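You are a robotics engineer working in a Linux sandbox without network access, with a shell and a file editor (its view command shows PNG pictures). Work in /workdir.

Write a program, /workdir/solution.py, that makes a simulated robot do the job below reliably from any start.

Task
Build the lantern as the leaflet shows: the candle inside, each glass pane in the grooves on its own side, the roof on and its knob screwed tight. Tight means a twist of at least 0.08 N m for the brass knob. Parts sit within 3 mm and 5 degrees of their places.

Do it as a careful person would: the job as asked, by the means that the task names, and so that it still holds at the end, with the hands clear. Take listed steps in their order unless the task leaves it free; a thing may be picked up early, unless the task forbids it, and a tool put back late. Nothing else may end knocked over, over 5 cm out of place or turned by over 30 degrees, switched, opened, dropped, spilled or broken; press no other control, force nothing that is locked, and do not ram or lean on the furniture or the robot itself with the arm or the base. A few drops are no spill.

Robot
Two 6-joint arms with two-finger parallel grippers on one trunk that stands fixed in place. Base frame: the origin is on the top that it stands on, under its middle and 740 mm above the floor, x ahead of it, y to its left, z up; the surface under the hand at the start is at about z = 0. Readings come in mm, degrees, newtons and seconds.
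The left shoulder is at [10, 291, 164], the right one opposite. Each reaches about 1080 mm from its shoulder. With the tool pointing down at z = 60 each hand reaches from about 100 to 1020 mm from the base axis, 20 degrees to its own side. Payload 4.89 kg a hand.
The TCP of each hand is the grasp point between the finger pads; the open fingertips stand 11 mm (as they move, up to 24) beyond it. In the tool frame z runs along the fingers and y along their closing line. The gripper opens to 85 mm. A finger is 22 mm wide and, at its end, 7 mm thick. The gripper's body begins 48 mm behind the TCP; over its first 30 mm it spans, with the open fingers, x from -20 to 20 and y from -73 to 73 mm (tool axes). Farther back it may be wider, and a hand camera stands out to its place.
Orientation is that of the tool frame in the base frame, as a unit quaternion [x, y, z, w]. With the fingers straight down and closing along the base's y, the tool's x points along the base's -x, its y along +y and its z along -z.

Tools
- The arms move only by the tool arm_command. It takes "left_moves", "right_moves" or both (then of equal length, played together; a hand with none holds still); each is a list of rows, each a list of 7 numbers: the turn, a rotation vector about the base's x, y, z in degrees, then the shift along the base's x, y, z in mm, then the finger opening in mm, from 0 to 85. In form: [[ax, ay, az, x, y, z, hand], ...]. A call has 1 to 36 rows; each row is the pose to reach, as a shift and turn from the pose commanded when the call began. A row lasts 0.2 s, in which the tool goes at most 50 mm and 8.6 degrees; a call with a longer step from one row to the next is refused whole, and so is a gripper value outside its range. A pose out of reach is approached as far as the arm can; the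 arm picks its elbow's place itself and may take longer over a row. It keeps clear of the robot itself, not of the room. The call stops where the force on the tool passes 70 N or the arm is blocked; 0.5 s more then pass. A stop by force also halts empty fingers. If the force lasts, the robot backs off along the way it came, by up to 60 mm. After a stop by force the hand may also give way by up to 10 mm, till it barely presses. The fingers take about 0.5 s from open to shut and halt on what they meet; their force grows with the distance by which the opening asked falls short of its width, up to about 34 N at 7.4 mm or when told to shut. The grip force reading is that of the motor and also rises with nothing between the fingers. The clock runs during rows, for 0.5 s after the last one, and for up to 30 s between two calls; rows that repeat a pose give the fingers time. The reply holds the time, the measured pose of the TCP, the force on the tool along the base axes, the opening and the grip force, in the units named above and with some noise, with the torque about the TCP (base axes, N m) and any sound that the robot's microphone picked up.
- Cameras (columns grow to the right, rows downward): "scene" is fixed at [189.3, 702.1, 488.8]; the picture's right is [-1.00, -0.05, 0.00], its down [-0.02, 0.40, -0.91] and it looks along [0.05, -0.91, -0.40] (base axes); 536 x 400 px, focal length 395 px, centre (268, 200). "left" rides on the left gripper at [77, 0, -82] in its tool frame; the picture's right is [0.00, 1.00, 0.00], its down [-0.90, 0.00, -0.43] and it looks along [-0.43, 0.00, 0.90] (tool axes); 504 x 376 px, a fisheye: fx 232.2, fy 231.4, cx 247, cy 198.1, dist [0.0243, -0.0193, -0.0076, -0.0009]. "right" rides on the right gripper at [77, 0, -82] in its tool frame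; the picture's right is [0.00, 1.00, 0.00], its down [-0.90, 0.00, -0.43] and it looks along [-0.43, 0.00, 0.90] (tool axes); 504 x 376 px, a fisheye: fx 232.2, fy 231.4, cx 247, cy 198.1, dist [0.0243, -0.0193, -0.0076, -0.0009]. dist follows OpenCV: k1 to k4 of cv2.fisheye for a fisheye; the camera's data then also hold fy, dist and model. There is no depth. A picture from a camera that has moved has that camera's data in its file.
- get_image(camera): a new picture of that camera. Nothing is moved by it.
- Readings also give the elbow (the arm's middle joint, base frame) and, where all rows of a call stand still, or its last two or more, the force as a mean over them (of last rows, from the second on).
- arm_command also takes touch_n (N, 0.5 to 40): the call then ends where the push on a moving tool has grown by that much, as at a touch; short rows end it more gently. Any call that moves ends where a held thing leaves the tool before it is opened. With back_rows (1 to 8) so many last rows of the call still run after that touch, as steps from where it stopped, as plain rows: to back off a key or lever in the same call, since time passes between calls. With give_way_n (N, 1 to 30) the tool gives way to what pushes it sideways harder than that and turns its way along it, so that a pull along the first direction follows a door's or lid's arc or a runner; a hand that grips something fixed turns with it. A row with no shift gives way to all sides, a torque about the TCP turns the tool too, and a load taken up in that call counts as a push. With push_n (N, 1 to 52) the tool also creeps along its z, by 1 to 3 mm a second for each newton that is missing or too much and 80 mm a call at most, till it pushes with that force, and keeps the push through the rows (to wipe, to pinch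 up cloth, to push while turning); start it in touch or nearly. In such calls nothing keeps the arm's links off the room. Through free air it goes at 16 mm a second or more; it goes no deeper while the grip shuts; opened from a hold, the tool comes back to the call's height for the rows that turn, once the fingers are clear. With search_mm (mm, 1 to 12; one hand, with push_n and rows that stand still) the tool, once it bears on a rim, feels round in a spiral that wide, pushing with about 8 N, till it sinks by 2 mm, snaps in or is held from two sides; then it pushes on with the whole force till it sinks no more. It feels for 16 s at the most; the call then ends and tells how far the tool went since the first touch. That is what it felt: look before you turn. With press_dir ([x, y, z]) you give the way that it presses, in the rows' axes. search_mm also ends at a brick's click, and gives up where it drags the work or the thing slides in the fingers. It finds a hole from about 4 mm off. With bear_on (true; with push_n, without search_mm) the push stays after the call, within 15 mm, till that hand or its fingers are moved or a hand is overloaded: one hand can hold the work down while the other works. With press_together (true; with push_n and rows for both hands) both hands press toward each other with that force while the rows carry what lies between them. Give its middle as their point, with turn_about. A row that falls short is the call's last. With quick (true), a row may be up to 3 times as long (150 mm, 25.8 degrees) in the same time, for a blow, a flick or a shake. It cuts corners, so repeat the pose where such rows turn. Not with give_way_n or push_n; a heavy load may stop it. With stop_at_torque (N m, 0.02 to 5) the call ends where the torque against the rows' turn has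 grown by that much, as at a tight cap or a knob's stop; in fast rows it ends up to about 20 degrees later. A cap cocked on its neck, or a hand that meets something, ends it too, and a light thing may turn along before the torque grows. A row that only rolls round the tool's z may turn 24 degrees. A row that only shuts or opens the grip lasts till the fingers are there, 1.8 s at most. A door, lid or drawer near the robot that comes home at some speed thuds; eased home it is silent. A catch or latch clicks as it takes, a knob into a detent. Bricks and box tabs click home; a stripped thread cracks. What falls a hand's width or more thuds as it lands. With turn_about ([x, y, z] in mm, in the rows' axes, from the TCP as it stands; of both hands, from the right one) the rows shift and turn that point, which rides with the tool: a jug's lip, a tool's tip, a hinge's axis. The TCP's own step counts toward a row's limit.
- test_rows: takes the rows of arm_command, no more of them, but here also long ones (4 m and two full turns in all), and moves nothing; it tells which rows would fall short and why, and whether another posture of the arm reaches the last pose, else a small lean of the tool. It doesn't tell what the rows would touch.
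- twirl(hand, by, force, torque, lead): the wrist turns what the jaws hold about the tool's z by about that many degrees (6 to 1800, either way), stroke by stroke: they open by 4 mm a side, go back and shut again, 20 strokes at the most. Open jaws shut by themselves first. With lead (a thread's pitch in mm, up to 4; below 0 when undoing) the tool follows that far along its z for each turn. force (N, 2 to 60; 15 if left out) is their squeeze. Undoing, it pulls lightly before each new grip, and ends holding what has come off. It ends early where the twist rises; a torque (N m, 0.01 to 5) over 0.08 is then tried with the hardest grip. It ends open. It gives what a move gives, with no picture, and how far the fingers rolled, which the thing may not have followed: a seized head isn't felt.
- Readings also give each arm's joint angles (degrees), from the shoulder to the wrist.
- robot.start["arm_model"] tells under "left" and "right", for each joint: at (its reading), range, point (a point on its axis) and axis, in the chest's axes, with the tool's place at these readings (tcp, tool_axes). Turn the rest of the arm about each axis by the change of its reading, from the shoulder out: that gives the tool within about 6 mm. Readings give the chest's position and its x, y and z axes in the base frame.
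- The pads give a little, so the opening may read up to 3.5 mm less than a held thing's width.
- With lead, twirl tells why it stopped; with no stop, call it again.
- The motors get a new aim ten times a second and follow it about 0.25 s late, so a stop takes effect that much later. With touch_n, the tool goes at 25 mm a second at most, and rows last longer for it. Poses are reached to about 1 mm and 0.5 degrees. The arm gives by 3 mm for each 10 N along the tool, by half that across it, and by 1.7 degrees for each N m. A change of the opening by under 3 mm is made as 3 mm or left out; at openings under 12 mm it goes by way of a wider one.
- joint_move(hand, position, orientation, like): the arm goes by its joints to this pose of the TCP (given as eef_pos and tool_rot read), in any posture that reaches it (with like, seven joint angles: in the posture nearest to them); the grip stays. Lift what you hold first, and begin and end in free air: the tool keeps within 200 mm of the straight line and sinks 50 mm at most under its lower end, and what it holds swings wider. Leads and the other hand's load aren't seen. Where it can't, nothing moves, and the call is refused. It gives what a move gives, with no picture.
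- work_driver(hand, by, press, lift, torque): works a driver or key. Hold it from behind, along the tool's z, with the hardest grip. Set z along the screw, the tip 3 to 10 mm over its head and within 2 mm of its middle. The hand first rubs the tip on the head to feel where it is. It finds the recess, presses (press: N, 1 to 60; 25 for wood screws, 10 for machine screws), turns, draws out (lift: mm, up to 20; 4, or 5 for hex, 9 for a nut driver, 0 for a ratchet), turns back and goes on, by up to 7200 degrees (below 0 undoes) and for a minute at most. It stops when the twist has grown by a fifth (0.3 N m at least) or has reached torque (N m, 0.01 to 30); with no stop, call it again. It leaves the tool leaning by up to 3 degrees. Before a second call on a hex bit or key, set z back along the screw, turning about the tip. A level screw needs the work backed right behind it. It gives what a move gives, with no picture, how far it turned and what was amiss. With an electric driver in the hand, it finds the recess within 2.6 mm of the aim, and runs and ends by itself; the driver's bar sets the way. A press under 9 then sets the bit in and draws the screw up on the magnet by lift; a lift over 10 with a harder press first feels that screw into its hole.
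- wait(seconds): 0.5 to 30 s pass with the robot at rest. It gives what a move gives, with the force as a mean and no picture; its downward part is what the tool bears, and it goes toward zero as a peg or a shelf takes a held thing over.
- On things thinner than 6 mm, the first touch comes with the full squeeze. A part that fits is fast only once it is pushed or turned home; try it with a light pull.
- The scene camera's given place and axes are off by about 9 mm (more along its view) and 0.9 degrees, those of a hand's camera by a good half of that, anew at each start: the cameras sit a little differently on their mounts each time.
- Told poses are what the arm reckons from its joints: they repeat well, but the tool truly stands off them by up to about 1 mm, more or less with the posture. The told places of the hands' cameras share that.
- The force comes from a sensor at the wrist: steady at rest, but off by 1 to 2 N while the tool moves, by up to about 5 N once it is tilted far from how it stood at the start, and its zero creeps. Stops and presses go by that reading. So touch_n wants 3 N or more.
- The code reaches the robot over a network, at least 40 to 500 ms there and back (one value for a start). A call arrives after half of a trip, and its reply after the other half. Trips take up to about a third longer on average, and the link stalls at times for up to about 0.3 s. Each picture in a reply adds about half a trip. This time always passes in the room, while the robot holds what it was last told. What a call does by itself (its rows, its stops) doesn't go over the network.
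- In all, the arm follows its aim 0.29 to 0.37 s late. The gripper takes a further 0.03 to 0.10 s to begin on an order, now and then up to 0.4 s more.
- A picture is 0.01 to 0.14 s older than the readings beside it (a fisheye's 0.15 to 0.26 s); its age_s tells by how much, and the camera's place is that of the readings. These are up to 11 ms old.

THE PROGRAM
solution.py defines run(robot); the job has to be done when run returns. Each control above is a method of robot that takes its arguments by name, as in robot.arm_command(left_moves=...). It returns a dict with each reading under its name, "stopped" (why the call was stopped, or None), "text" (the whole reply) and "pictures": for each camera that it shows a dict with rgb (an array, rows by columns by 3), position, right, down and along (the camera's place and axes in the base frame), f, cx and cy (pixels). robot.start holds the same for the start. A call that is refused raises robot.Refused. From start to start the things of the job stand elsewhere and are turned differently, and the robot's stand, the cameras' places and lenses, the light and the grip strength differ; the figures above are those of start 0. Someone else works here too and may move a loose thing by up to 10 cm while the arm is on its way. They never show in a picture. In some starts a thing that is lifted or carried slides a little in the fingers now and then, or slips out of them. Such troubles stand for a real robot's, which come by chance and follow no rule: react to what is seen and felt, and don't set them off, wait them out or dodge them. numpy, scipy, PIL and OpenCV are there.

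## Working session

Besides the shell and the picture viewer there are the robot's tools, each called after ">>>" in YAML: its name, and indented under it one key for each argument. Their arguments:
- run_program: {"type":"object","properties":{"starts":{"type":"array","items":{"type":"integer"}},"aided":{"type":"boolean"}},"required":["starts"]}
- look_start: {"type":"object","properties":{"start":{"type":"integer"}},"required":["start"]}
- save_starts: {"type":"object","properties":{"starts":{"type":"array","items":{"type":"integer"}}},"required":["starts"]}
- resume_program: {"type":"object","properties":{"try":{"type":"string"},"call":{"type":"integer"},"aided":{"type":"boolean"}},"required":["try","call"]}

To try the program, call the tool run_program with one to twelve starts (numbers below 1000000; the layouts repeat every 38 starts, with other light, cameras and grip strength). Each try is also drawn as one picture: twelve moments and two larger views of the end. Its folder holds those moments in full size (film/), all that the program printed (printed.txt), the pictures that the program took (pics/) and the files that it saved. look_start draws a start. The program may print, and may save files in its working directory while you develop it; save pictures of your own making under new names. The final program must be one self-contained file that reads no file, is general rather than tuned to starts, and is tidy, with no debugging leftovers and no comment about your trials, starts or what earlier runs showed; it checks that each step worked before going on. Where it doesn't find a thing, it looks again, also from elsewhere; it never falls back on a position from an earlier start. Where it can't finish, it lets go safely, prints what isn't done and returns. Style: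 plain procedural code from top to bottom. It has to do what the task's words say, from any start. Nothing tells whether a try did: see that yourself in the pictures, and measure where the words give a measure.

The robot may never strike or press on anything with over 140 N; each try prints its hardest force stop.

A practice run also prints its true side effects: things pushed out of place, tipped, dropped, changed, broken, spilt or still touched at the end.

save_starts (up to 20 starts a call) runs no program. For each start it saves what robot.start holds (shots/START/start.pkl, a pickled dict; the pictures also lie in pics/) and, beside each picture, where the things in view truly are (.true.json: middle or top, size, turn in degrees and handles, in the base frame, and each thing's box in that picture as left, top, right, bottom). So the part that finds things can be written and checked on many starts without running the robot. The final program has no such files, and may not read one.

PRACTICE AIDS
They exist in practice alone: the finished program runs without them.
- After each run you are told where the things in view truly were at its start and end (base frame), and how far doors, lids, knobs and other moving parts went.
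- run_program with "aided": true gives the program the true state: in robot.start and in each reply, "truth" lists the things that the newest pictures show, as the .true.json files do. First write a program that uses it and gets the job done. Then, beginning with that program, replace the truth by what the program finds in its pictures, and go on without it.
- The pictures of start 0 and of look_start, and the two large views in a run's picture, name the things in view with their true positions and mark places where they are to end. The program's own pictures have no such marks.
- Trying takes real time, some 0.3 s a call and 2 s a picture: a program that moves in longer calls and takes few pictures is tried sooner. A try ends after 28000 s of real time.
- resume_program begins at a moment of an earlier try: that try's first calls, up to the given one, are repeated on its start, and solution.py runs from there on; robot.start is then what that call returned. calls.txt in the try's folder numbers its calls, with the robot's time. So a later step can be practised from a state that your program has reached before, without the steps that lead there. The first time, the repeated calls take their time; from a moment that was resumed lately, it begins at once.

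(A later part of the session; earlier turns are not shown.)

```bash
cd /workdir; cat dev/core.py
```

```text
from itertools import product

import cv2
import numpy as np
from scipy.ndimage import gaussian_filter1d
from scipy.optimize import least_squares
from scipy.spatial.transform import Rotation

HANDS = ("left", "right")
SIDE = {"left": 1, "right": -1}
OTHER = {"left": "right", "right": "left"}
DOWN = np.diag([-1.0, 1.0, -1.0])
UP = np.array([0.0, 0.0, 1.0])
CAMERA_AT = np.array([77.0, 0.0, -82.0])

PANES = ("red", "yellow", "green", "blue")
POSTS = ("post 1", "post 2", "post 3", "post 4")
PARTS = ("candle", *POSTS, *PANES, "roof", "knob")
COLOURS = (*PANES, "white", "dark", "walnut", "copper", "brass", "wood")

state = {}


class Trouble(Exception):
    """A step did not work out."""


# ---------------------------------------------------------------- geometry

def vec(*values):
    return np.array(values, float)


def at_height(point, z):
    return vec(point[0], point[1], z)


def wrap(angle, period=360.0):
    return (angle + period / 2) % period - period / 2


def turn(rotvec):
    return Rotation.from_rotvec(rotvec, degrees=True).as_matrix()


def turn_of(matrix):
    return Rotation.from_matrix(matrix).as_rotvec(degrees=True)


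def spin(yaw):
    return turn([0.0, 0.0, yaw])


def heading(direction):
    return float(np.degrees(np.arctan2(direction[1], direction[0])))


def frame(position, axes=None):
    pose = np.eye(4)
    pose[:3, 3] = position
    if axes is not None:
        pose[:3, :3] = axes
    return pose


def standing(position, yaw=0.0):
    return frame(position, spin(yaw))


def pointing_down(position, yaw):
    return frame(position, spin(yaw) @ DOWN)


def shifted(pose, shift):
    return frame(pose[:3, 3] + shift, pose[:3, :3])


def moved(pose, about, shift, rotvec):
    """The pose, shifted along and turned about the axes of another frame."""
    return about @ frame(shift, turn(rotvec)) @ np.linalg.inv(about) @ pose


def at_level(pose, z):
    return frame(at_height(pose[:3, 3], z), pose[:3, :3])


def raised(pose, z):
    """The pose, lifted to the height z if it is below it."""
    return at_level(pose, max(z, pose[2, 3]))


def apply(pose, points):
    return np.asarray(points, float) @ pose[:3, :3].T + pose[:3, 3]


def ring(radius, z, count=8, first=0.0):
    angles = np.radians(first + 360 * np.arange(count) / count)
    return np.stack([radius * np.cos(angles), radius * np.sin(angles), np.full(count, float(z))], 1)


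def lattice(*axes):
    return np.array(list(product(*axes)), float)


def yaw_of(pose):
    return heading(pose[:3, 0])


def lean_of(pose):
    return float(np.degrees(np.arccos(min(1.0, abs(pose[2, 2])))))


SOCKETS = [standing(spin(yaw) @ vec(-45, -45, 4), yaw) for yaw in (0, 90, 180, 270)]


def gap_between(a, b):
    return np.linalg.norm(a[:3, 3] - b[:3, 3]), np.linalg.norm(turn_of(a[:3, :3] @ b[:3, :3].T))


# ---------------------------------------------------------------- moving the arms

def order(method, **arguments):
    try:
        state["reply"] = getattr(state["robot"], method)(**arguments)
    except state["robot"].Refused as refusal:
        raise Trouble(f"the robot refused a move: {refusal}")
    return state["reply"]


def reading(hand, name):
    return np.array(state["reply"][hand + "_" + name], float)


def tool_pose(hand):
    return frame(reading(hand, "eef_pos"), Rotation.from_quat(reading(hand, "tool_rot")).as_matrix())


def row_to(aim, pose, gap):
    rotation = turn_of(pose[:3, :3] @ aim[:3, :3].T)
    return [float(v) for v in (*rotation, *(pose[:3, 3] - aim[:3, 3]), gap)]


def steps_between(a, b, step, swing=8.0):
    rotation = turn_of(b[:3, :3] @ a[:3, :3].T)
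    shift = b[:3, 3] - a[:3, 3]
    count = max(1, int(np.ceil(max(np.linalg.norm(shift) / step, np.linalg.norm(rotation) / swing))))
    return [frame(a[:3, 3] + shift * k / count, turn(rotation * k / count) @ a[:3, :3])
            for k in range(1, count + 1)]


def move(hand, *poses, gap=None, step=40.0, rest=1, **options):
    """Take the tool through the poses in straight lines; returns why it stopped, or None."""
    arm = state[hand]
    arm["gap"] = arm["gap"] if gap is None else gap
    path = [arm["aim"]]
    for pose in poses or [arm["aim"]]:
        path += steps_between(path[-1], pose, step)
    path = path[1:] + [path[-1]] * rest
    for first in range(0, len(path), 36):
        part = path[first:first + 36]
        rows = [row_to(arm["aim"], pose, arm["gap"]) for pose in part]
        reply = order("arm_command", **{hand + "_moves": rows}, **options)
        off, twist = gap_between(tool_pose(hand), part[-1])
        short = off > 6 or twist > 3
        if reply["stopped"] or short:
            arm["aim"] = tool_pose(hand)
            return reply["stopped"] or "it fell short"
        arm["aim"] = part[-1]
    return None


def go(hand, *poses, **options):
    reason = move(hand, *poses, **options)
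    if reason:
        raise Trouble(f"the {hand} arm stopped: {reason}")


# ---------------------------------------------------------------- cameras

def axes_of(picture):
    u, _, v = np.linalg.svd(np.stack([picture["right"], picture["down"], picture["along"]], 1))
    return u @ v


def corrected(picture, fix):
    """The camera of a picture with the found errors of its mount and lens taken out."""
    return {"rgb": picture["rgb"], "picture": picture,
            "pose": frame(picture["position"], axes_of(picture)) @ frame(fix[:3], turn(fix[3:6])),
            "focal": vec(picture["f"], picture["fy"]) * (1 + fix[6] / 100),
            "centre": vec(picture["cx"], picture["cy"]) + fix[7:9],
            "dist": np.asarray(picture["dist"], float) + [fix[9] / 100, 0, 0, 0]}


def project(view, points):
    local = (np.asarray(points, float) - view["pose"][:3, 3]) @ view["pose"][:3, :3]
    radius = np.hypot(local[..., 0], local[..., 1]) + 1e-9
    angle = np.arctan2(radius, local[..., 2])
    bent = angle * np.polyval([*view["dist"][::-1], 1], np.minimum(angle, 1.35) ** 2)
    return view["centre"] + view["focal"] * local[..., :2] * (bent / radius)[..., None]


def rays(view, pixels):
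    flat = (np.asarray(pixels, float) - view["centre"]) / view["focal"]
    bent = np.linalg.norm(flat, axis=-1) + 1e-9
    angle = bent
    for _ in range(5):
        angle = bent / np.polyval([*view["dist"][::-1], 1], np.minimum(angle, 1.35) ** 2)
    local = np.concatenate([flat * (np.sin(angle) / bent)[..., None], np.cos(angle)[..., None]], -1)
    return local @ view["pose"][:3, :3].T


def on_level(view, pixels, z):
    origin, way = view["pose"][:3, 3], rays(view, pixels)
    return origin + way * ((z - origin[2]) / np.minimum(way[..., 2], -1e-3))[..., None]


def sample(image, pixels, smooth=cv2.INTER_LINEAR):
    pixels = np.asarray(pixels, np.float32)
    return cv2.remap(image, pixels[..., 0], pixels[..., 1], smooth)


def level_grid(centre, half, pitch, z):
    xs, ys = (middle + np.arange(-reach, reach + pitch / 2, pitch) for middle, reach in zip(centre, half * np.ones(2)))
    return np.stack(np.broadcast_arrays(xs[None, :], ys[:, None], float(z)), -1)


def unhidden(view, points, screens=()):
    """Which points lie in the picture, clear of the hand's own fingers and of the given blocks."""
    pixels = project(view, points)
    height, width = view["rgb"].shape[:2]
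    inside = (np.abs(pixels - [width / 2, height / 2]) < [width / 2 - 4, height / 2 - 4]).all(-1)
    inside &= np.linalg.norm(pixels - [width / 2, height / 2], axis=-1) < 0.48 * width
    to_tool = np.linalg.inv(view["tool"])
    eye, local = apply(to_tool, view["pose"][:3, 3]), apply(to_tool, points)
    tips = 26 - 13 * (view["gap"] / 85) ** 2
    for x in (12.0, 0.0, -12.0):
        share = (eye[0] - x) / np.maximum(eye[0] - local[..., 0], 1e-6)
        cut = eye + (local - eye) * share[..., None]
        fingers = (np.abs(cut[..., 1]) > view["gap"] / 2 - 1) & (np.abs(cut[..., 1]) < 75) & (cut[..., 2] < tips)
        inside &= ~((share < 1) & (fingers | (cut[..., 2] < -40)))
    for pose, (x, y, low, high) in screens:
        eye = (view["pose"][:3, 3] - pose[:3, 3]) @ pose[:3, :3]
        way = (points - view["pose"][:3, 3]) @ pose[:3, :3] + 1e-9
        near, far = (vec(-x, -y, low) + 0.5 - eye) / way, (vec(x, y, high) - 0.5 - eye) / way
        enter, leave = np.minimum(near, far).max(-1), np.maximum(near, far).min(-1)
        inside &= ~((enter < np.minimum(leave, 1)) & (leave > 0))
    return inside


def look(hand):
    order("wait", seconds=0.5)
    picture = state["robot"].get_image(camera=hand)["pictures"][hand]
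    tool = frame(reading(hand, "eef_pos"), axes_of(picture) @ state[hand]["mount"])
    view = corrected({**picture, "position": apply(tool, CAMERA_AT)}, state[hand]["fix"])
    held = state[hand]["held"]
    load = {held["name"]: tool @ np.linalg.inv(held["grip"])} if held else {}
    return {**view, "tool": tool, "gap": float(reading(hand, "finger_gap")), "load": load}


def table_grain(view, grid):
    """The table's fine markings as seen from above, and where they can be trusted."""
    rgb = view["rgb"].astype(np.float32)
    woody = ((rgb[..., 0] > 60) & (rgb[..., 0] > 1.2 * rgb[..., 2])).astype(np.uint8)
    woody = cv2.erode(cv2.morphologyEx(woody, cv2.MORPH_CLOSE, np.ones((5, 5))), np.ones((5, 5)))
    pixels = project(view, grid)
    grain = sample(np.log(rgb.mean(2) + 8), pixels, cv2.INTER_CUBIC)
    offset = grid - view["pose"][:3, 3]
    steep = np.hypot(offset[..., 0], offset[..., 1]) < -1.15 * offset[..., 2]
    usable = sample(woody, pixels, cv2.INTER_NEAREST) * steep
    return cv2.GaussianBlur(grain, (0, 0), 1) - cv2.GaussianBlur(grain, (0, 0), 4), usable


def match_grain(first, second, grid, reach):
    """Pairs of table points at which two top views show the same marking."""
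    half = 14
    rim = half + reach + 1
    usable = np.zeros_like(first[1])
    usable[rim:-rim, rim:-rim] = cv2.erode(first[1] & second[1], np.ones((33, 33)))[rim:-rim, rim:-rim]
    corners = cv2.goodFeaturesToTrack(first[0], 250, 0.003, 14, mask=usable, blockSize=9)
    pairs = []
    for x, y in [] if corners is None else corners[:, 0].astype(int):
        window = second[0][y - rim + 1:y + rim, x - rim + 1:x + rim]
        score = cv2.matchTemplate(window, first[0][y - half:y + half + 1, x - half:x + half + 1], cv2.TM_CCOEFF_NORMED)
        _, best, _, (i, j) = cv2.minMaxLoc(score)
        if best < 0.7 or min(i, j) == 0 or max(i, j) == 2 * reach:
            continue
        s = score[j - 1:j + 2, i - 1:i + 2]
        skew = (s[2, 2] + s[0, 0] - s[2, 0] - s[0, 2]) / 4
        curve = np.array([[s[1, 0] + s[1, 2] - 2 * best, skew], [skew, s[0, 1] + s[2, 1] - 2 * best]])
        if np.linalg.eigvalsh(curve)[1] < -0.03:
            slide = vec(i, j) - reach - np.linalg.solve(curve, [(s[1, 2] - s[1, 0]) / 2, (s[2, 1] - s[0, 1]) / 2])
            pairs.append([grid[y, x], grid[y, x] + vec(*slide, 0)])
    return np.array(pairs).reshape(-1, 2, 3)


def calibrate(views):
    """Errors of a hand camera's mount and lens, from views of the table that have to agree.

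    Also returns at how many points the views agree that were taken with the hand turned differently.
    """
    spread = vec(3, 3, 6, 0.6, 0.6, 0.6, 3, 3, 3, 3, 0.15, 0.15)
    grid = level_grid(np.mean([view["tool"][:3, 3] for view in views], 0), 330, 1.0, 0)

    def adjusted(fix):
        result = [corrected(view["picture"], fix) for view in views]
        for new, view in zip(result, views):
            pivot = view["tool"][:3, 3]
            new["pose"] = frame(pivot, turn([fix[10], fix[11], 0])) @ frame(-pivot) @ new["pose"]
        return result

    def misfit(fix):
        cameras = adjusted(fix)
        apart = np.concatenate([(on_level(cameras[i], a, 0) - on_level(cameras[j], b, 0))[:, :2].ravel()
                                for i, j, a, b in links])
        return np.r_[np.sign(apart) * np.sqrt(np.log1p((apart / scatter) ** 2)), 3 * fix / spread]

    fix = np.zeros(12)
    for reach, scatter in ((50, 5.0), (8, 1.5), (4, 0.6), (2, 0.3)):
        cameras = adjusted(fix)
        grains = [table_grain(camera, grid) for camera in cameras]
        links = []
        for j in range(len(views)):
            for i in range(j):
                pairs = match_grain(grains[i], grains[j], grid, reach)
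                links.append((i, j, project(cameras[i], pairs[:, 0]), project(cameras[j], pairs[:, 1])))
        solved = least_squares(misfit, fix, x_scale=spread, max_nfev=25)
        fix = solved.x
    turned = np.concatenate([np.full(len(a), gap_between(views[i]["tool"], views[j]["tool"])[1] > 45) for i, j, a, _ in links])
    return fix, int((turned & (np.abs(solved.fun[:-12]).reshape(-1, 2) < 1).all(1)).sum())
```

```bash
cd /workdir; cat dev/job.py
```

```text
# ---------------------------------------------------------------- choosing how to move a part

GRIP_HEIGHT = {"candle": 28.5, "post": 110, "pane": 94, "roof": 56, "knob": 26}
GRIP_EVERY = {"candle": 15, "post": 90, "pane": 180, "roof": 15, "knob": 15}
WIDTH = {"candle": 37, "post": 16, "pane": 3, "roof": 28, "knob": 25.5}
OPENING = {"candle": 58, "post": 36, "pane": 24, "roof": 50, "knob": 45}
DEPTH = {"candle": 7, "post": 18, "pane": 112, "roof": 9, "knob": 5}
LOOK_FROM = {"candle": 15, "post": 65, "pane": 30, "roof": 20, "knob": 15}
TOUCH = {"candle": 4, "post": 7, "pane": 5, "roof": 6, "knob": 4}
PLAY = {"candle": 1.2, "post": 1.8, "pane": 1.2, "roof": 1.1, "knob": 1.1}
SHORTFALL = {"candle": 4, "post": 6, "pane": 10, "roof": 3, "knob": 1.8}
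JUST_GRIPPED, CARRIED, JUST_SOUNDED, SOUNDED = (1.2, 0.3, 0.02), (0.4, 6, 0.6), (0.4, 0.5, 1.5), (0.4, 0.5, 0.6)
SEARCHES = ([(0, 0), (1.2, 0), (-1.2, 0), (0, 0.8), (0, -0.8), (0, 0)],
            [(0, 0), (2.4, 0), (-2.4, 0), (1, 1), (-1, -1), (1, -1), (-1, 1), (0, 1.8), (0, -1.8), (0, 0)])


def grips_of(name):
    """Poses of the tool, in the part's frame, at which it can hold the part; each with how awkward that is."""
    return [(abs(lean) + 10 * (name == "roof" and yaw % 90 > 0),
             pointing_down([0, 0, GRIP_HEIGHT[kind(name)] - 12], yaw) @ frame([0, 0, 0], turn([0, lean, 0])) @ frame(-12 * UP))
            for lean in (0, -15, 15, -28) for yaw in range(0, 360, GRIP_EVERY[kind(name)])]


def places_of(name, first_side=None):
    """Poses in the base's frame at which the part is where it belongs."""
    if kind(name) == "post":
        return free_sockets()
    if kind(name) == "pane":
        side = 90 * (PANES.index(name) + (state["first side"] if first_side is None else first_side))
        return [standing(spin(side) @ vec(0, -45, 22), side + flip) for flip in (0, 180)]
    height = {"candle": 22, "roof": 125, "knob": 184}[name]
    return [standing(height * UP, yaw) for yaw in range(0, 360, 90 if name == "roof" else 60)]


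def column_room(hand, poses, name, grips):
    """Room for the hand on its way straight between each of the poses and the height at which it carries the part."""
    level, gap = travel_height(GRIP_HEIGHT[kind(name)]), OPENING[kind(name)]
    lower = [shifted(pose, UP * t * max(0, level - pose[2, 3])) for pose in poses for t in (0, 0.25, 0.55)]
    loads = [load_spheres(name, grip) for grip in grips]
    return np.minimum(clearance(hand, lower, gap, [name]).reshape(-1, 3).min(1),
                      clearance(hand, [raised(pose, level) for pose in poses], gap, [name], loads))


def turn_cost(a, b):
    return 0.008 * abs(wrap(heading(a[:3, 1]) - heading(b[:3, 1])))


def best_place(hand, name, grip, places):
    """Merit of the best of the places for a part that is held with this grip, and that place."""
    poses = [state["things"]["base"] @ place @ grip for place in places]
    room = column_room(hand, poses, name, [grip])
    merits = [min(r, 12) - turn_cost(pose, pointing_down([0, 0, 0], 0)) for r, pose in zip(room, poses)]
    return max(merits), places[int(np.argmax(merits))]


def best_grip(name, places):
    """Merit of the best way to take the part to one of the places, with the hand and the grip for it."""
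    best = (-np.inf, None, None)
    for hand in HANDS:
        grips = grips_of(name)
        poses = [state["things"][name] @ grip for _, grip in grips]
        rooms = column_room(hand, poses, name, [grip for _, grip in grips])
        merits = [min(room, 12) - 0.4 * cost - turn_cost(pose, state[hand]["aim"]) - (state[hand]["aim"][2, 3] > 600) * 2
                  - 4 * sum(gap_between(pose, failed)[1] < 20 for failed in state["failed grips"])
                  for room, (cost, _), pose in zip(rooms, grips, poses)]
        for k in np.argsort(merits)[::-1]:
            if merits[k] > best[0]:
                shortage = min(0, best_place(hand, name, grips[k][1], places)[0] - 10)
                best = max(best, (merits[k] + shortage, hand, grips[k][1]), key=lambda way: way[0])
    return best


def roomiest(hand, poses):
    """The first of the poses that leaves the hand enough room, or else the one that leaves most."""
    load = load_of(hand)
    poses = [raised(pose, travel_height(hang_of(pose, load))) for pose in poses]
    return poses[int(np.argmax(np.minimum(clearance(hand, poses, state[hand]["gap"], load=load), 10)))]


def level_shift(pose, x, y):
    """The tool's pose shifted along the level directions of its own x and y."""
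    across = pose[:3, 1] * [1, 1, 0]
    return shifted(pose, x * np.cross(UP, across) + y * across)


# ---------------------------------------------------------------- taking a part

def locate(name, views, shift, least=0.35):
    """Correct the pose of a thing that stands about where it was last seen."""
    pose, shares = fit_edges(views, name, state["things"][name], spread_of(name, shift))
    if shares.min() < least:
        raise Trouble(f"the {name} is not where it was")
    record(name, pose)
    return pose


def holds(hand):
    return abs(reading(hand, "finger_gap") - state[hand]["held"]["width"]) < 2


def check_hold(hand):
    if not holds(hand):
        raise Trouble(f"the {state[hand]['held']['name']} is not between the fingers")


def look_at_load(hand, leeway=CARRIED):
    """Take a picture and correct from it how the part sits in the fingers.

    leeway is how far it may be off their middle, have slid down and have swung; a short part swings more.
    """
    check_hold(hand)
    held, view = state[hand]["held"], look(hand)
    name, across = held["name"], view["tool"][:3, 1]
    pose = view["load"][name]
    pads = frame(apply(pose, UP * (GRIP_HEIGHT[kind(name)] - 10)), np.stack([np.cross(across, UP), across, UP], 1))
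    x, z, pitch = leeway
    if kind(name) in ENDS:
        pose = fit_ends(view, name, pose, pads, vec(x, z, pitch))
    else:
        yaw, pitch = float(name == "roof"), 8 * pitch * (name != "knob")
        starts = [moved(pose, pads, [0, 0, dz], [0, angle, 0]) for dz, angle in ((0, 0), (-z, 0), (0, 2 * pitch), (0, -2 * pitch))]
        slid, better = max((fit_edges([view], name, start, (x, 0.4, z, 0.3, pitch, 4 * yaw), (10, 5, 2.5, 1.5), pads)
                            for start in starts), key=lambda fit: fit[1][0])
        pose, share = fit_edges([view], name, pose, (x, 0.4, 0.3, 0.2, 0.1, yaw), (2.5, 1.5), pads)
        if better[0] > share[0] + 0.1:
            pose = slid
    held["grip"] = np.linalg.inv(pose) @ view["tool"]
    view["load"][name] = pose
    return view


def upright_grip(pose, grip):
    """The tool's pose for a grip on a part that leans a little: at its place on the part, but not leaning with it."""
    return frame(apply(pose, grip[:3, 3]), spin(yaw_of(pose)) @ grip[:3, :3])


def approach(hand, name, grip):
    """Look at the part from aside and from above; returns its pose and that of the tool for this grip."""
    things, on_table = state["things"], not state[OTHER[hand]]["held"]
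    goal, least = things[name] @ grip, 0.35 if on_table else 0.22
    travel(hand, roomiest(hand, [level_shift(goal, x, y) for x in (-30, 0, 30) for y in (65, -65)]), gap=OPENING[kind(name)])
    views = [look(hand)]
    if on_table:
        seen = refine(name, things[name], views)[0]
        things[name] = seen @ standing([0, 0, 0], 90 * round(wrap(yaw_of(things[name]) - yaw_of(seen)) / 90))
    travel(hand, shifted(upright_grip(locate(name, views, 2, least), grip), 52 * UP))
    views.append(look(hand))
    if on_table and kind(name) in HOLDER:
        things[name] = best_fit(views, name, things[name], 4)[0]
    pose = locate(name, views if kind(name) == "pane" else views[1:], 2, least)
    if kind(name) == "post":
        things[name] = turn_to_grooves(views, pose)
    return things[name], upright_grip(pose, grip)


def weight_on(hand):
    order("wait", seconds=0.6)
    return -reading(hand, "wrist_force")[2]


def grasp(hand, name, pose, goal, origin):
    """Come down over the part to the goal and shut the fingers; origin is where it can be set down again."""
    settle(hand, shifted(goal, 45 * UP), np.zeros(3), 0.7)
    state[hand]["unloaded"] = weight_on(hand)
    go(hand, shifted(state[hand]["aim"], -45 * UP), step=5, touch_n=6)
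    state["handled"].add(name)
    go(hand, gap=0, rest=2)
    state[hand]["held"] = {"name": name, "grip": centred(tool_pose(hand), pose, name), "from": origin,
                           "width": WIDTH[kind(name)], "by top": True}


def take(name):
    """Grip the part in the way that suits its place best, and lift it; a post is first twisted loose in its rack."""
    things = state["things"]
    if name == PANES[0]:
        state["first side"] = max(range(4), key=lambda side: min(
            best_grip(pane, places_of(pane, side))[0] for pane in PANES if pane in things))
    for _ in range(2):
        merit, hand, grip = best_grip(name, places_of(name))
        if merit < -22 - 4 * len(state["failed grips"]):
            raise Trouble(f"no arm can get at the {name}")
        state["hand"] = hand
        state["failed grips"].append(things[name] @ grip)
        pose, goal = approach(hand, name, grip)
        if best_place(hand, name, np.linalg.inv(pose) @ goal, places_of(name))[0] > min(merit, 4):
            break
    grasp(hand, name, pose, goal, goal)
    origin = state[hand]["aim"]
    things.pop(name)
    look_at_load(hand, JUST_GRIPPED)
    if kind(name) == "post":
        go(hand, *[moved(origin, pose, [0, 0, 0], [0, 0, yaw]) for yaw in np.repeat((3, -3, 1.5, 0), 3)])
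    go(hand, shifted(origin, 24 * UP), step=4, rest=0)
    if kind(name) in HOLDER and weight_on(hand) - state[hand]["unloaded"] > 2.9:
        move(hand, origin, step=4, touch_n=6)
        let_go(hand)
        raise Trouble(f"the {HOLDER[kind(name)]} came up with the {name}")
    check_hold(hand)
    state["failed grips"].clear()


def let_go(hand):
    """Open the fingers a little wider than what is between them."""
    state[hand]["held"] = None
    move(hand, shifted(state[hand]["aim"], 0.6 * UP), gap=min(85.0, float(reading(hand, "finger_gap")) + 17), rest=2)


def set_down(hand):
    """Take the held part back to where it came from and leave it there."""
    origin = state[hand]["held"]["from"]
    travel(hand, shifted(origin, 25 * UP))
    move(hand, shifted(origin, -2 * UP), step=2, touch_n=4)
    let_go(hand)
    go(hand, shifted(state[hand]["aim"], 40 * UP), step=15)


def centred(tool, pose, name):
    """The grip on a part that stood at the pose, once the pads have centred and straightened it."""
    grip = np.linalg.inv(pose) @ tool
    across = grip[:3, 1] * [1, 1, 0]
    if kind(name) in ("post", "pane"):
        across = np.round(across)
    across /= np.linalg.norm(across)
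    axes = turn(np.degrees(np.cross(grip[:3, 1], across))) @ grip[:3, :3]
    return frame(grip[:3, 3] - across * (grip[:3, 3] @ across), axes)


# ---------------------------------------------------------------- putting a part in

def settle(hand, goal, point, tolerance):
    """Bring a point that rides with the tool over its goal, trying out the arm's small steps."""
    aim, lags, tried = goal, [], []
    for _ in range(6):
        go(hand, aim)
        reached = apply(tool_pose(hand), point)
        error = np.linalg.norm((reached - apply(goal, point))[:2])
        if error < tolerance:
            return
        tried.append((error, aim))
        lags.append((reached - apply(aim, point)) * [1, 1, 0])
        aim = shifted(goal, -np.mean(lags, 0))
    go(hand, min(tried, key=lambda entry: entry[0])[1])


def seat_for(name, place, views):
    """Where the part has to go: a pane between its two posts as they stand, any other part by the base."""
    seat = state["things"]["base"] @ place
    if kind(name) != "pane":
        return seat
    tops = []
    for post in sorted(POSTS, key=lambda post: np.linalg.norm(state["things"][post][:3, 3] - seat[:3, 3]))[:2]:
        pose, _ = fit_edges(views, post, state["things"][post], (0.3, 0.3, 0, 0.25, 0.25, 1), (2, 1.5))
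        tops.append(apply(pose, 130 * UP))
    yaw = yaw_of(seat) + wrap(heading(tops[1] - tops[0]) - yaw_of(seat), 180)
    return standing(at_height(np.mean(tops, 0), seat[2, 3]), yaw)


def way_in(hand, name, seat):
    """Poses of the tool that take the part from just above the rim to a little below its seat.

    A pane dips one corner into its groove first, eases that post outward and levels out. It then weaves
    to and fro, so that an edge that rides on the lip of its groove drops in.
    """
    grip, depth = state[hand]["held"]["grip"], DEPTH[kind(name)]
    poses = [shifted(seat, UP * (depth + 5)) @ grip]
    if kind(name) == "pane":
        entries = [[seat @ frame([side * (41 + x), 0, depth + z], turn([0, side * tilt, 0])) @ frame([-41 * side, 0, 0]) @ grip
                    for x, z, tilt in ((-1.8, 5, 6), (-1.8, -5, 6), (1.6, -5, 6), (1.6, -5, 0), (0, -7, 0))] for side in (1, -1)]
        stages = max(entries, key=lambda stages: clearance(hand, stages[:2], 3).min())
        poses = stages[:1] + [pose for a, b in zip(stages, stages[1:]) for pose in steps_between(a, b, 1.2, 0.8)]
        poses += [seat @ frame([0, 2.5 * np.sin(k * np.pi / 6), depth - 7 - k]) @ grip for k in range(1, 25)]
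        depth -= 36
    heights = np.r_[np.arange(depth + 4, depth - 6, -1), np.arange(depth - 6, 10, -3), np.arange(min(depth - 6, 10), -6, -1)]
    return poses + [shifted(seat, UP * height) @ grip for height in heights]


def sink(hand, name, seat, poses):
    """Lower the part through the poses till it touches; returns how far above its seat it is then."""
    grip = state[hand]["held"]["grip"]
    settle(hand, poses[0], np.linalg.inv(grip)[:3, 3], 0.3)
    lag = (state[hand]["aim"] - poses[0])[:3, 3]
    move(hand, *[shifted(pose, lag) for pose in poses[1:]], rest=0, touch_n=TOUCH[kind(name)])
    check_hold(hand)
    return (tool_pose(hand) @ np.linalg.inv(grip))[2, 3] - seat[2, 3]


def sound(hand):
    """Touch a free spot of the table with the foot of the held part, to feel how far it has slid in the fingers."""
    arm, held = state[hand], state[hand]["held"]
    part = arm["aim"] @ np.linalg.inv(held["grip"])
    poses = [standing(spot, yaw_of(part)) @ held["grip"] for spot in lattice(range(120, 481, 40), range(-280, 281, 40), [0])]
    rooms = clearance(hand, [shifted(pose, rise * UP) for pose in poses for rise in (0, 50, 110)], arm["gap"], load=load_of(hand))
    merits = [min(room, 25) - 0.03 * gap_between(pose, part)[0] for room, pose in zip(rooms.reshape(-1, 3).min(1), poses)]
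    goal = poses[np.argmax(merits)]
    travel(hand, shifted(goal, 30 * UP))
    if not move(hand, shifted(goal, -35 * UP), step=1, touch_n=4):
        raise Trouble(f"the {held['name']} does not touch the table")
    check_hold(hand)
    held["grip"] = shifted(held["grip"], UP * (tool_pose(hand) @ np.linalg.inv(held["grip"]))[2, 3])
    go(hand, shifted(arm["aim"], 60 * UP), step=15)
    look_at_load(hand, JUST_SOUNDED)


def hover(hand, name, place, leeway):
    """Hold the part just above its place, a long one a little aside, and take a picture."""
    base = state["things"]["base"]
    above = shifted(base @ place @ state[hand]["held"]["grip"], UP * (DEPTH[kind(name)] + LOOK_FROM[kind(name)]))
    asides = [level_shift(above, 0, side * 14 * (kind(name) in ENDS)) for side in (1, -1)]
    travel(hand, min(asides, key=lambda pose: gap_between(pose, base)[0]))
    return look_at_load(hand, leeway)


def feel_in(hand, name, place, search):
    """Look from close by and try the offsets of the search in turn; returns whether the part has gone in."""
    held, depth, long = state[hand]["held"], DEPTH[kind(name)], kind(name) in ENDS
    views = [hover(hand, name, place, CARRIED)]
    if long and (search is not SEARCHES[0] or held["grip"][2, 3] > GRIP_HEIGHT[kind(name)] + 4):
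        sound(hand)
        views = [hover(hand, name, place, SOUNDED)]
    if name != "roof":
        locate("base", views, 1.0, 0.3)
    seat, rim = seat_for(name, place, views), depth
    way = way_in(hand, name, seat)
    top = at_level(way[0], state[hand]["aim"][2, 3])
    go(hand, top, rest=0)
    if long and move(hand, way[0], step=4, rest=0, touch_n=TOUCH[kind(name)]):
        go(hand, top, step=4)
        return False
    for x, y in PLAY[kind(name)] * np.array(search):
        poses = [level_shift(pose, x, y) for pose in way]
        above = sink(hand, name, seat, poses)
        if above < rim - depth + SHORTFALL[kind(name)]:
            return True
        rim = max(rim, above)
        go(hand, raised(state[hand]["aim"], poses[0][2, 3]), step=4, rest=0)
        if kind(name) == "pane" and above < depth - 15:
            break
    return False


def shows(name, pose, view):
    """Whether the picture shows the part at the pose: a pane by its colour, any other part by its edges."""
    if kind(name) == "pane":
        points = apply(pose, lattice([-28, -14, 0, 14, 28], [0], [40, 70, 98]))
        return votes([view], points[None], blocks(state["things"], [name]))[..., COLOURS.index(name)].mean() > 0.12
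    found, share = fit_edges([view], name, pose, spread_of(name, 2), (3, 1.5))
    return share[0] > 0.45 and gap_between(found, pose)[0] < 5


def confirm(hand, name, place, above):
    """Look at the part's place from above it, at a pane's from beside that, and count the part in if it is there."""
    things = state["things"]
    things[name] = things["base"] @ place
    if kind(name) == "pane":
        above = roomiest(hand, sorted([level_shift(above, 0, y) for y in (65, -65)],
                                      key=lambda pose: -gap_between(pose, things["base"])[0]))
    travel(hand, above)
    if not shows(name, things[name], look(hand)):
        raise Trouble(f"the {name} is not to be seen in its place")
    state["built"][name] = place


def put(hand):
    """Carry the held part to the lantern, feel it into its place, let go and see that it has stayed there."""
    things, held = state["things"], state[hand]["held"]
    name = held["name"]
    place = best_place(hand, name, held["grip"], places_of(name))[1]
    back = -150 if name == "roof" else -60
    for search in SEARCHES:
        centre = frame(things["base"][:3, 3], (things["base"] @ place @ held["grip"])[:3, :3])
        shifts = ((back, 0), (back, 60), (back, -60), (0, back), (0, -back), (0, 0))
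        travel(hand, roomiest(hand, [level_shift(centre, x, y) for x, y in shifts]))
        locate("base", [look_at_load(hand)], 4)
        if feel_in(hand, name, place, search):
            break
    else:
        raise Trouble(f"the {name} does not go in")
    let_go(hand)
    go(hand, shifted(state[hand]["aim"], 52 * UP), step=15)
    confirm(hand, name, place, state[hand]["aim"])


def tighten(hand):
    """Screw the knob down till the wrist feels it go tight."""
    things, built = state["things"], state["built"]
    for _ in range(6):
        poses = [pointing_down(things["knob"][:3, 3] + UP * GRIP_HEIGHT["knob"], yaw) for yaw in range(0, 360, 30)]
        room = np.minimum(column_room(hand, poses, "knob", []), 60)
        goal = poses[int(np.argmax(room + np.roll(room, 2) + np.roll(room, -2)))]
        travel(hand, shifted(goal, 45 * UP), gap=OPENING["knob"])
        view = look(hand)
        locate("base", [view], 4)
        if not shows("knob", things["knob"], view):
            del built["knob"]
            raise Trouble("the knob is not on the roof")
        goal = frame(things["knob"][:3, 3] + UP * GRIP_HEIGHT["knob"], goal[:3, :3])
        settle(hand, shifted(goal, 30 * UP), np.zeros(3), 0.4)
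        go(hand, shifted(state[hand]["aim"], -31 * UP), step=5, touch_n=6)
        reply = order("twirl", hand=hand, by=900, force=15, torque=0.12, lead=1.0)
        state[hand].update(aim=tool_pose(hand), gap=OPENING["knob"])
        built["knob"] = raised(shifted(built["knob"], -UP * abs(reply.get("fingers rolled", 0)) / 360), 178)
        record("base", things["base"])
        go(hand, shifted(state[hand]["aim"], 45 * UP), step=15)
        if "torque asked for" in (reply["stopped"] or ""):
            state["tight"] = True
            return
    raise Trouble("the knob does not go tight")
```

```bash
cd /workdir; cat dev/main.py dev/rescue.py
```

```text
# ---------------------------------------------------------------- the job

def begin(robot):
    state.update({"robot": robot, "reply": robot.start, "things": {}, "built": {}, "failed grips": [],
                  "handled": set(), "doubtful": set(), "hand": "right", "tight": False})
    for hand in HANDS:
        pose = tool_pose(hand)
        state[hand] = {"aim": pose, "gap": 85.0, "fix": np.zeros(12), "held": None,
                       "mount": axes_of(robot.start["pictures"][hand]).T @ pose[:3, :3],
                       "shoulder": vec(*robot.start["arm_model"][hand]["point"][0]) + robot.start["chest position"]}


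def take_stock(name, attempt):
    """After a mishap: go up and find everything anew. A part that is still held by its top is kept for two more tries."""
    order("wait", seconds=1.0)
    state["doubtful"] = state["handled"] & {name}
    for hand in HANDS:
        if state[hand]["held"] and not holds(hand):
            let_go(hand)
    for hand in HANDS:
        if state[hand]["held"]:
            state["things"].pop(name, None)
            if not state[hand]["held"]["by top"] or attempt % 3 == 2:
                set_down(hand)
    hand = state["hand"]
    views = overview(hand, attempt)
    if not state[hand]["held"]:
        views += overview(OTHER[hand], attempt)
    if not find_all(views):
        raise Trouble("the base is not to be seen")


def next_part():
    return next((name for name in PARTS if name not in state["built"]), "knob")


def work_on(name):
    """Do what is next to do for the part."""
    held = state[state["hand"]]["held"]
    if held and not held["by top"]:
        hand_over(state["hand"])
    elif held:
        put(state["hand"])
    elif name in state["built"]:
        tighten(state["hand"])
    elif name in state["doubtful"] or name not in state["things"]:
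        recover(name)
    else:
        take(name)


def build():
    """Put the parts in, one by one; after a mishap look round and go on from how things are then."""
    mishaps, sure = dict.fromkeys(PARTS, 0), True
    while not state["tight"] and mishaps[next_part()] < 12:
        name = next_part()
        try:
            if sure:
                work_on(name)
            else:
                take_stock(name, mishaps[name] - 1)
            sure = True
        except Exception as trouble:
            print(f"At the {name}: {trouble}.")
            mishaps[name] += 1
            sure = False


def withdraw():
    """Set down what is still held and take the hand out of the way."""
    for hand in HANDS:
        if state[hand]["held"]:
            set_down(hand)
    travel(state["hand"], parked(state["hand"]))


def run(robot):
    begin(robot)
    try:
        first_survey()
        build()
        withdraw()
    except Exception as trouble:
        print(f"Stopped: {trouble}.")
    missing = [name for name in PARTS if name not in state["built"]]
    if missing:
        print("Not done: these parts are not in the lantern:", ", ".join(missing))
    print("The lantern is built and its knob is tight." if state["tight"] else "Not done: the knob is not screwed tight.")

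# ---------------------------------------------------------------- picking up a part that has fallen

SIDE_WIDTH = {"candle": 37, "post": 16, "pane": 82}
SIDE_HEIGHTS = {"candle": [-5], "post": [65, 45, 25], "pane": [54, 40, 26]}
SIDE_DEPTH = {"candle": 15, "post": 17, "pane": 11}
RESTING = {"candle": 19, "post": 8, "pane": 1.5}


def laid(name, pose):
    """The pose of a lying part with its x made level and its y up, and flat on the table if it nearly is."""
    middle = waist_of(name, pose)[:3, 3]
    if abs(90 - tilt_of(pose)) < 6 and middle[2] < RESTING[kind(name)] + 5:
        axes = spin(heading(pose[:3, 2])) @ turn([0, 90, 0])
        pose = frame(at_height(middle, RESTING[kind(name)]), axes) @ frame(-UP * WAIST[kind(name)])
    return rolled_level(name, pose)


def side_grips(name):
    """Poses of the tool, in the frame of a laid part, at which it holds the part with its camera toward the foot."""
    return [frame([0, SIDE_DEPTH[kind(name)], height], spin(-90) @ turn([0, 90, 0])) for height in SIDE_HEIGHTS[kind(name)]]


def pick_room(hand, name, goal, gap):
    """Room for the hand on its way along its own z to the goal; little if the tool leans far."""
    poses = [goal @ frame(-back * UP) for back in (3, 25, 55)]
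    poses += [raised(poses[-1], height) for height in (140, travel_height(60))]
    return min(clearance(hand, poses, gap, [name]).min(), 50 - tilt_of(goal @ frame([0, 0, 0], DOWN)), 12)


def pushes_along(body, shift):
    """Poses of the shut fingers behind a body, on the table or on a low support; each with its stroke and a cost."""
    way, middle = shift / np.linalg.norm(shift), body.mean(0)
    across = np.cross(UP, way)
    for aside in (0, 24, -24):
        lane = body[np.abs((body - middle) @ across - aside) < 9]
        if len(lane):
            rear = lane[np.argmin(lane @ way)]
            for back, floor, yaw in lattice((15, 26), (0, 22) if rear[2] > 21 else (0,), range(0, 360, 45)):
                tips = at_height(middle + aside * across + ((rear - middle) @ way - back) * way, floor + 4)
                for lean, toward in ((0, 0), (26, 0), (26, 55), (26, -55)):
                    pose = frame(tips + 0.15 * lean * UP, turn(lean * spin(toward) @ across) @ spin(heading(way) + yaw) @ DOWN)
                    yield pose @ frame(-24 * UP), shift + (back - 10) * way, 0.1 * (abs(aside) + lean)


def push_free(name, pose):
    """Push the part with the shut fingers, past what stands around it, to where it has more room."""
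    x, y, low, high = BLOCKS[kind(name)][0]
    body = apply(pose, lattice(np.linspace(-x, x, 2 + x // 6), np.linspace(-y, y, 2 + y // 6), np.linspace(low, high, 12)))
    obstacles = blocks(state["things"], [name]) + STAND

    def room(points):
        return from_blocks(np.c_[points, np.zeros(len(points))][:, None], obstacles)

    def merit(shift):
        rubbing = sum(np.maximum(np.minimum(room(body), 5) - room(body + t * shift), 0).mean() for t in (0.1, 0.3, 0.6, 1))
        return np.minimum(room((body + shift) * [1, 1, 0] + 5 * UP), 35).mean() - 15 * rubbing

    ways = []
    for shift in sorted(np.r_[ring(50, 0, 24), ring(25, 0, 12)], key=merit)[-8:]:
        pushes, worth = list(pushes_along(body, shift)), merit(shift)
        down = [shifted(start @ frame(-min(rise, 45) * UP), max(0, rise - 45) * UP) for start, _, _ in pushes for rise in (0, 20, 45, 130)]
        along = [shifted(start, t * push) for start, push, _ in pushes for t in (0.35, 0.7, 1)]
        for hand in HANDS:
            spaces = np.minimum(clearance(hand, down, 0).reshape(-1, 4).min(1), clearance(hand, along, 0, [name]).reshape(-1, 3).min(1))
            ways += [(worth + 0.5 * min(space, 6) - cost - turn_cost(start, state[hand]["aim"]), hand, start, push)
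                     for space, (start, push, cost) in zip(spaces, pushes) if space > 1]
    if not ways:
        raise Trouble(f"no arm can get at the {name}")
    _, hand, start, push = max(ways, key=lambda way: way[0])
    state["hand"] = hand
    travel(hand, start @ frame(-45 * UP), gap=0)
    if move(hand, start, *steps_between(start, shifted(start, -9 * UP), 1), step=3, touch_n=3.5):
        go(hand, shifted(state[hand]["aim"], 0.8 * UP))
    move(hand, shifted(state[hand]["aim"], push), step=4, touch_n=8)
    go(hand, shifted(state[hand]["aim"], -0.1 * push), shifted(state[hand]["aim"], 50 * UP - 0.1 * push), step=10)


def pick_up(name, pose, views):
    """Grip a part that leans by its top and one that lies by its sides; returns whether there was room for that."""
    lying, gap = tilt_of(pose) > 40, OPENING[kind(name)]
    width, grips = WIDTH[kind(name)], [grip for _, grip in grips_of(name)]
    offers = dict.fromkeys(HANDS, [])
    if lying:
        if name == "roof" or kind(name) == "pane" and abs(pose[2, 0]) > 0.12:
            return False
        straight = [grip for cost, grip in grips_of(name) if cost == 0]
        offers = {hand: [(best_place(OTHER[hand], name, grip, places_of(name))[0], grip) for grip in straight] for hand in HANDS}
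        width, grips = SIDE_WIDTH[kind(name)], side_grips(name)
        gap, pose = min(85, width + 12), laid(name, pose)
    ways = []
    for hand in HANDS:
        for grip in grips:
            placing = max(merit for merit, _ in offers[hand]) if lying else best_place(hand, name, grip, places_of(name))[0]
            room = pick_room(hand, name, pose @ grip, gap)
            if room > 1.5 and all(gap_between(pose @ grip, failed)[0] > 8 for failed in state["failed grips"]):
                ways.append((room + min(placing, 8) + 0.1 * grip[2, 3] + (hand == state["hand"]), hand, grip))
    if not ways:
        return False
    _, hand, grip = max(ways, key=lambda way: way[0])
    state["hand"] = hand
    travel(hand, pose @ grip @ frame(-55 * UP), gap=gap)
    views = [look(hand)]
    pose = fit_edges(views, name, pose, (2, 0.3, 2, 0.2, 2, 0) if lying else (2, 2, 0.3, 0.2, 0.2, 2), (3, 1.5), waist_of(name, pose))[0]
    goal = pose @ grip
    state["failed grips"].append(goal)
    settle(hand, goal @ frame(-12 * UP), np.zeros(3), 0.5)
    if move(hand, state[hand]["aim"] @ frame(UP * (12 + 6 * lying)), step=1, touch_n=4) and kind(name) != "pane":
        go(hand, state[hand]["aim"] @ frame(-2.5 * UP))
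    move(hand, gap=width - 9 if width > 60 else 0, rest=2)
    deeper = (np.linalg.inv(goal) @ tool_pose(hand))[2, 3]
    state[hand]["held"] = {"name": name, "grip": grip @ frame(deeper * UP), "from": state[hand]["aim"], "width": width,
                           "by top": not lying, "offers": offers[hand]}
    state["things"].pop(name)
    check_hold(hand)
    go(hand, shifted(state[hand]["aim"], 30 * UP), step=5)
    check_hold(hand)
    state["failed grips"].clear()
    return True


def leaning(point, toward, lean, yaw):
    """The tool with the point between its fingertips, leaning toward a heading and closing across that."""
    return standing(point, toward) @ frame([0, 0, 0], turn([0, lean, 0])) @ pointing_down(17 * UP, yaw)


def turn_over(pose):
    """Grip the fallen knob with the tool leaning toward its top and set it down in the open, leaning the other way.

    Returns whether there was room for that.
    """
    head, tilt, gap = apply(pose, 14 * UP), tilt_of(pose), OPENING["knob"]
    towards = range(0, 360, 30) if tilt > 160 else [heading(pose[:3, 2])]
    ways = [(pick_room(hand, "knob", leaning(head, toward, lean, yaw), gap), hand, toward, lean, yaw)
            for hand, toward, lean, yaw in product(HANDS, towards, (28, 14, 0), (180, 0))]
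    room, hand, toward, lean, yaw = max(ways, key=lambda way: min(way[0], 6) * 8 + way[3] + way[4] / 12 + (way[1] == state["hand"]))
    if room < 1.5:
        return False
    goal, state["hand"] = leaning(head, toward, lean, yaw), hand
    spots = level_grid(vec(350, 100 * SIDE[hand]), vec(90, 240), 30, 14).reshape(-1, 3)
    spots = spots[np.argsort(from_blocks(np.c_[spots, 0 * spots[:, 0]][:, None], blocks(state["things"], ["knob"]) + STAND))[-12:]]
    ends = [(back, leaning(spot, toward, max(lean - tilt, -back), yaw))
            for back, spot, toward in product((55, 38), spots, range(0, 360, 45))]
    rooms = clearance(hand, [shifted(end, rise * UP) for _, end in ends for rise in (0, 100, 240)], gap, ["knob"]).reshape(-1, 3).min(1)
    end = ends[np.argmax([8 * min(room, 8) + back - turn_cost(end, goal) for room, (back, end) in zip(rooms, ends)])][1]
    travel(hand, goal @ frame(-55 * UP), gap=gap)
    settle(hand, goal @ frame(-20 * UP), np.zeros(3), 0.6)
    go(hand, state[hand]["aim"] @ frame(20 * UP), step=3, touch_n=5)
    go(hand, gap=0, rest=2)
    state[hand]["held"] = {"name": "knob", "grip": np.linalg.inv(state["things"].pop("knob")) @ goal, "from": end,
                           "width": WIDTH["knob"], "by top": False}
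    check_hold(hand)
    set_down(hand)
    return True


def hand_over(giver):
    """Hold the part upright for the other hand, which takes it by its top."""
    things, taker, held = state["things"], OTHER[giver], state[giver]["held"]
    name = held["name"]
    travel(giver, pointing_down([380, 0, 350], -30 * SIDE[giver]))
    go(giver, state[giver]["aim"] @ frame([0, 0, 0], turn([0, -90, 0])))
    check_hold(giver)
    things[name] = tool_pose(giver) @ np.linalg.inv(held["grip"])

    def best_offer():
        rooms = clearance(taker, [things[name] @ grip for _, grip in held["offers"]], OPENING[kind(name)], [name])
        return things[name] @ held["offers"][np.argmax(np.minimum(rooms, 12) + [merit for merit, _ in held["offers"]])][1]

    for _ in range(2):
        pose, goal = approach(taker, name, np.linalg.inv(things[name]) @ best_offer())
        if gap_between(goal, best_offer())[1] < 45:
            break
    grasp(taker, name, pose, goal, frame(at_height(held["from"][:3, 3], GRIP_HEIGHT[kind(name)]), goal[:3, :3]))
    check_hold(taker)
    let_go(giver)
    state["hand"] = taker
    go(giver, state[giver]["aim"] @ frame(-70 * UP), step=15)
    make_way_for(taker)
    things.pop(name)
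    look_at_load(taker, JUST_GRIPPED)


def check_place(name, place):
    """Look from close by whether a part has dropped into its place."""
    base = state["things"]["base"]
    _, hand, grip = max(((best_place(hand, name, grip, [place])[0] - cost, hand, grip)
                         for hand in HANDS for cost, grip in grips_of(name)), key=lambda way: way[0])
    state["hand"] = hand
    go(hand, gap=OPENING[kind(name)])
    confirm(hand, name, place, shifted(base @ place @ grip, 52 * UP))


def recover(name):
    """Find a part that may have fallen, and pick it up unless it stands upright."""
    things = state["things"]
    spot, score = spot_fallen(name, state["views"])
    if score < 0.5 and name in things:
        if kind(name) == "post":
            return state["doubtful"].discard(name)
        spot = waist_of(name, things[name])
    elif score < 0.38:
        place = max(places_of(name), key=lambda place: mark_score(name, things["base"] @ place, state["views"]))
        if kind(name) == "post" or mark_score(name, things["base"] @ place, state["views"]) < 0.2:
            raise Trouble(f"the {name} is not to be seen")
        return check_place(name, place)
    things.pop(name, None)
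    pose, shares, views = examine(name, spot)
    things[name] = pose
    for place in places_of(name) if kind(name) in ("candle", "pane") and lean_of(pose) < 4 else []:
        if gap_between(waist_of(name, pose), waist_of(name, things["base"] @ place))[0] < 3.5:
            return check_place(name, place)
    guess = standing(waist_of(name, pose)[:3, 3], heading(pose[:3, 1]) - 90)
    upright, upright_shares = stand_on_table_or_holder(name, guess, views)
    if name == "knob":
        least = 0.35 if lean_of(pose) < 42 and np.median([hole_depth(pose, view) for view in views]) < 0.4 else np.inf
    else:
        least = 0.35 if lean_of(pose) < 6 else max(0.6, shares.mean())
    if upright_shares.mean() > least:
        state["doubtful"].discard(name)
        return record(name, upright)
    if shares.mean() < 0.25:
        raise Trouble(f"cannot make out how the {name} lies")
    if name == "knob" and turn_over(pose):
        raise Trouble("the knob had to be turned over")
    righted = None if name == "knob" else right_way_up(name, pose, views)
    if righted is None or not pick_up(name, righted, views):
        push_free(name, pose)
        raise Trouble(f"the {name} had to be pushed into the open")
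```

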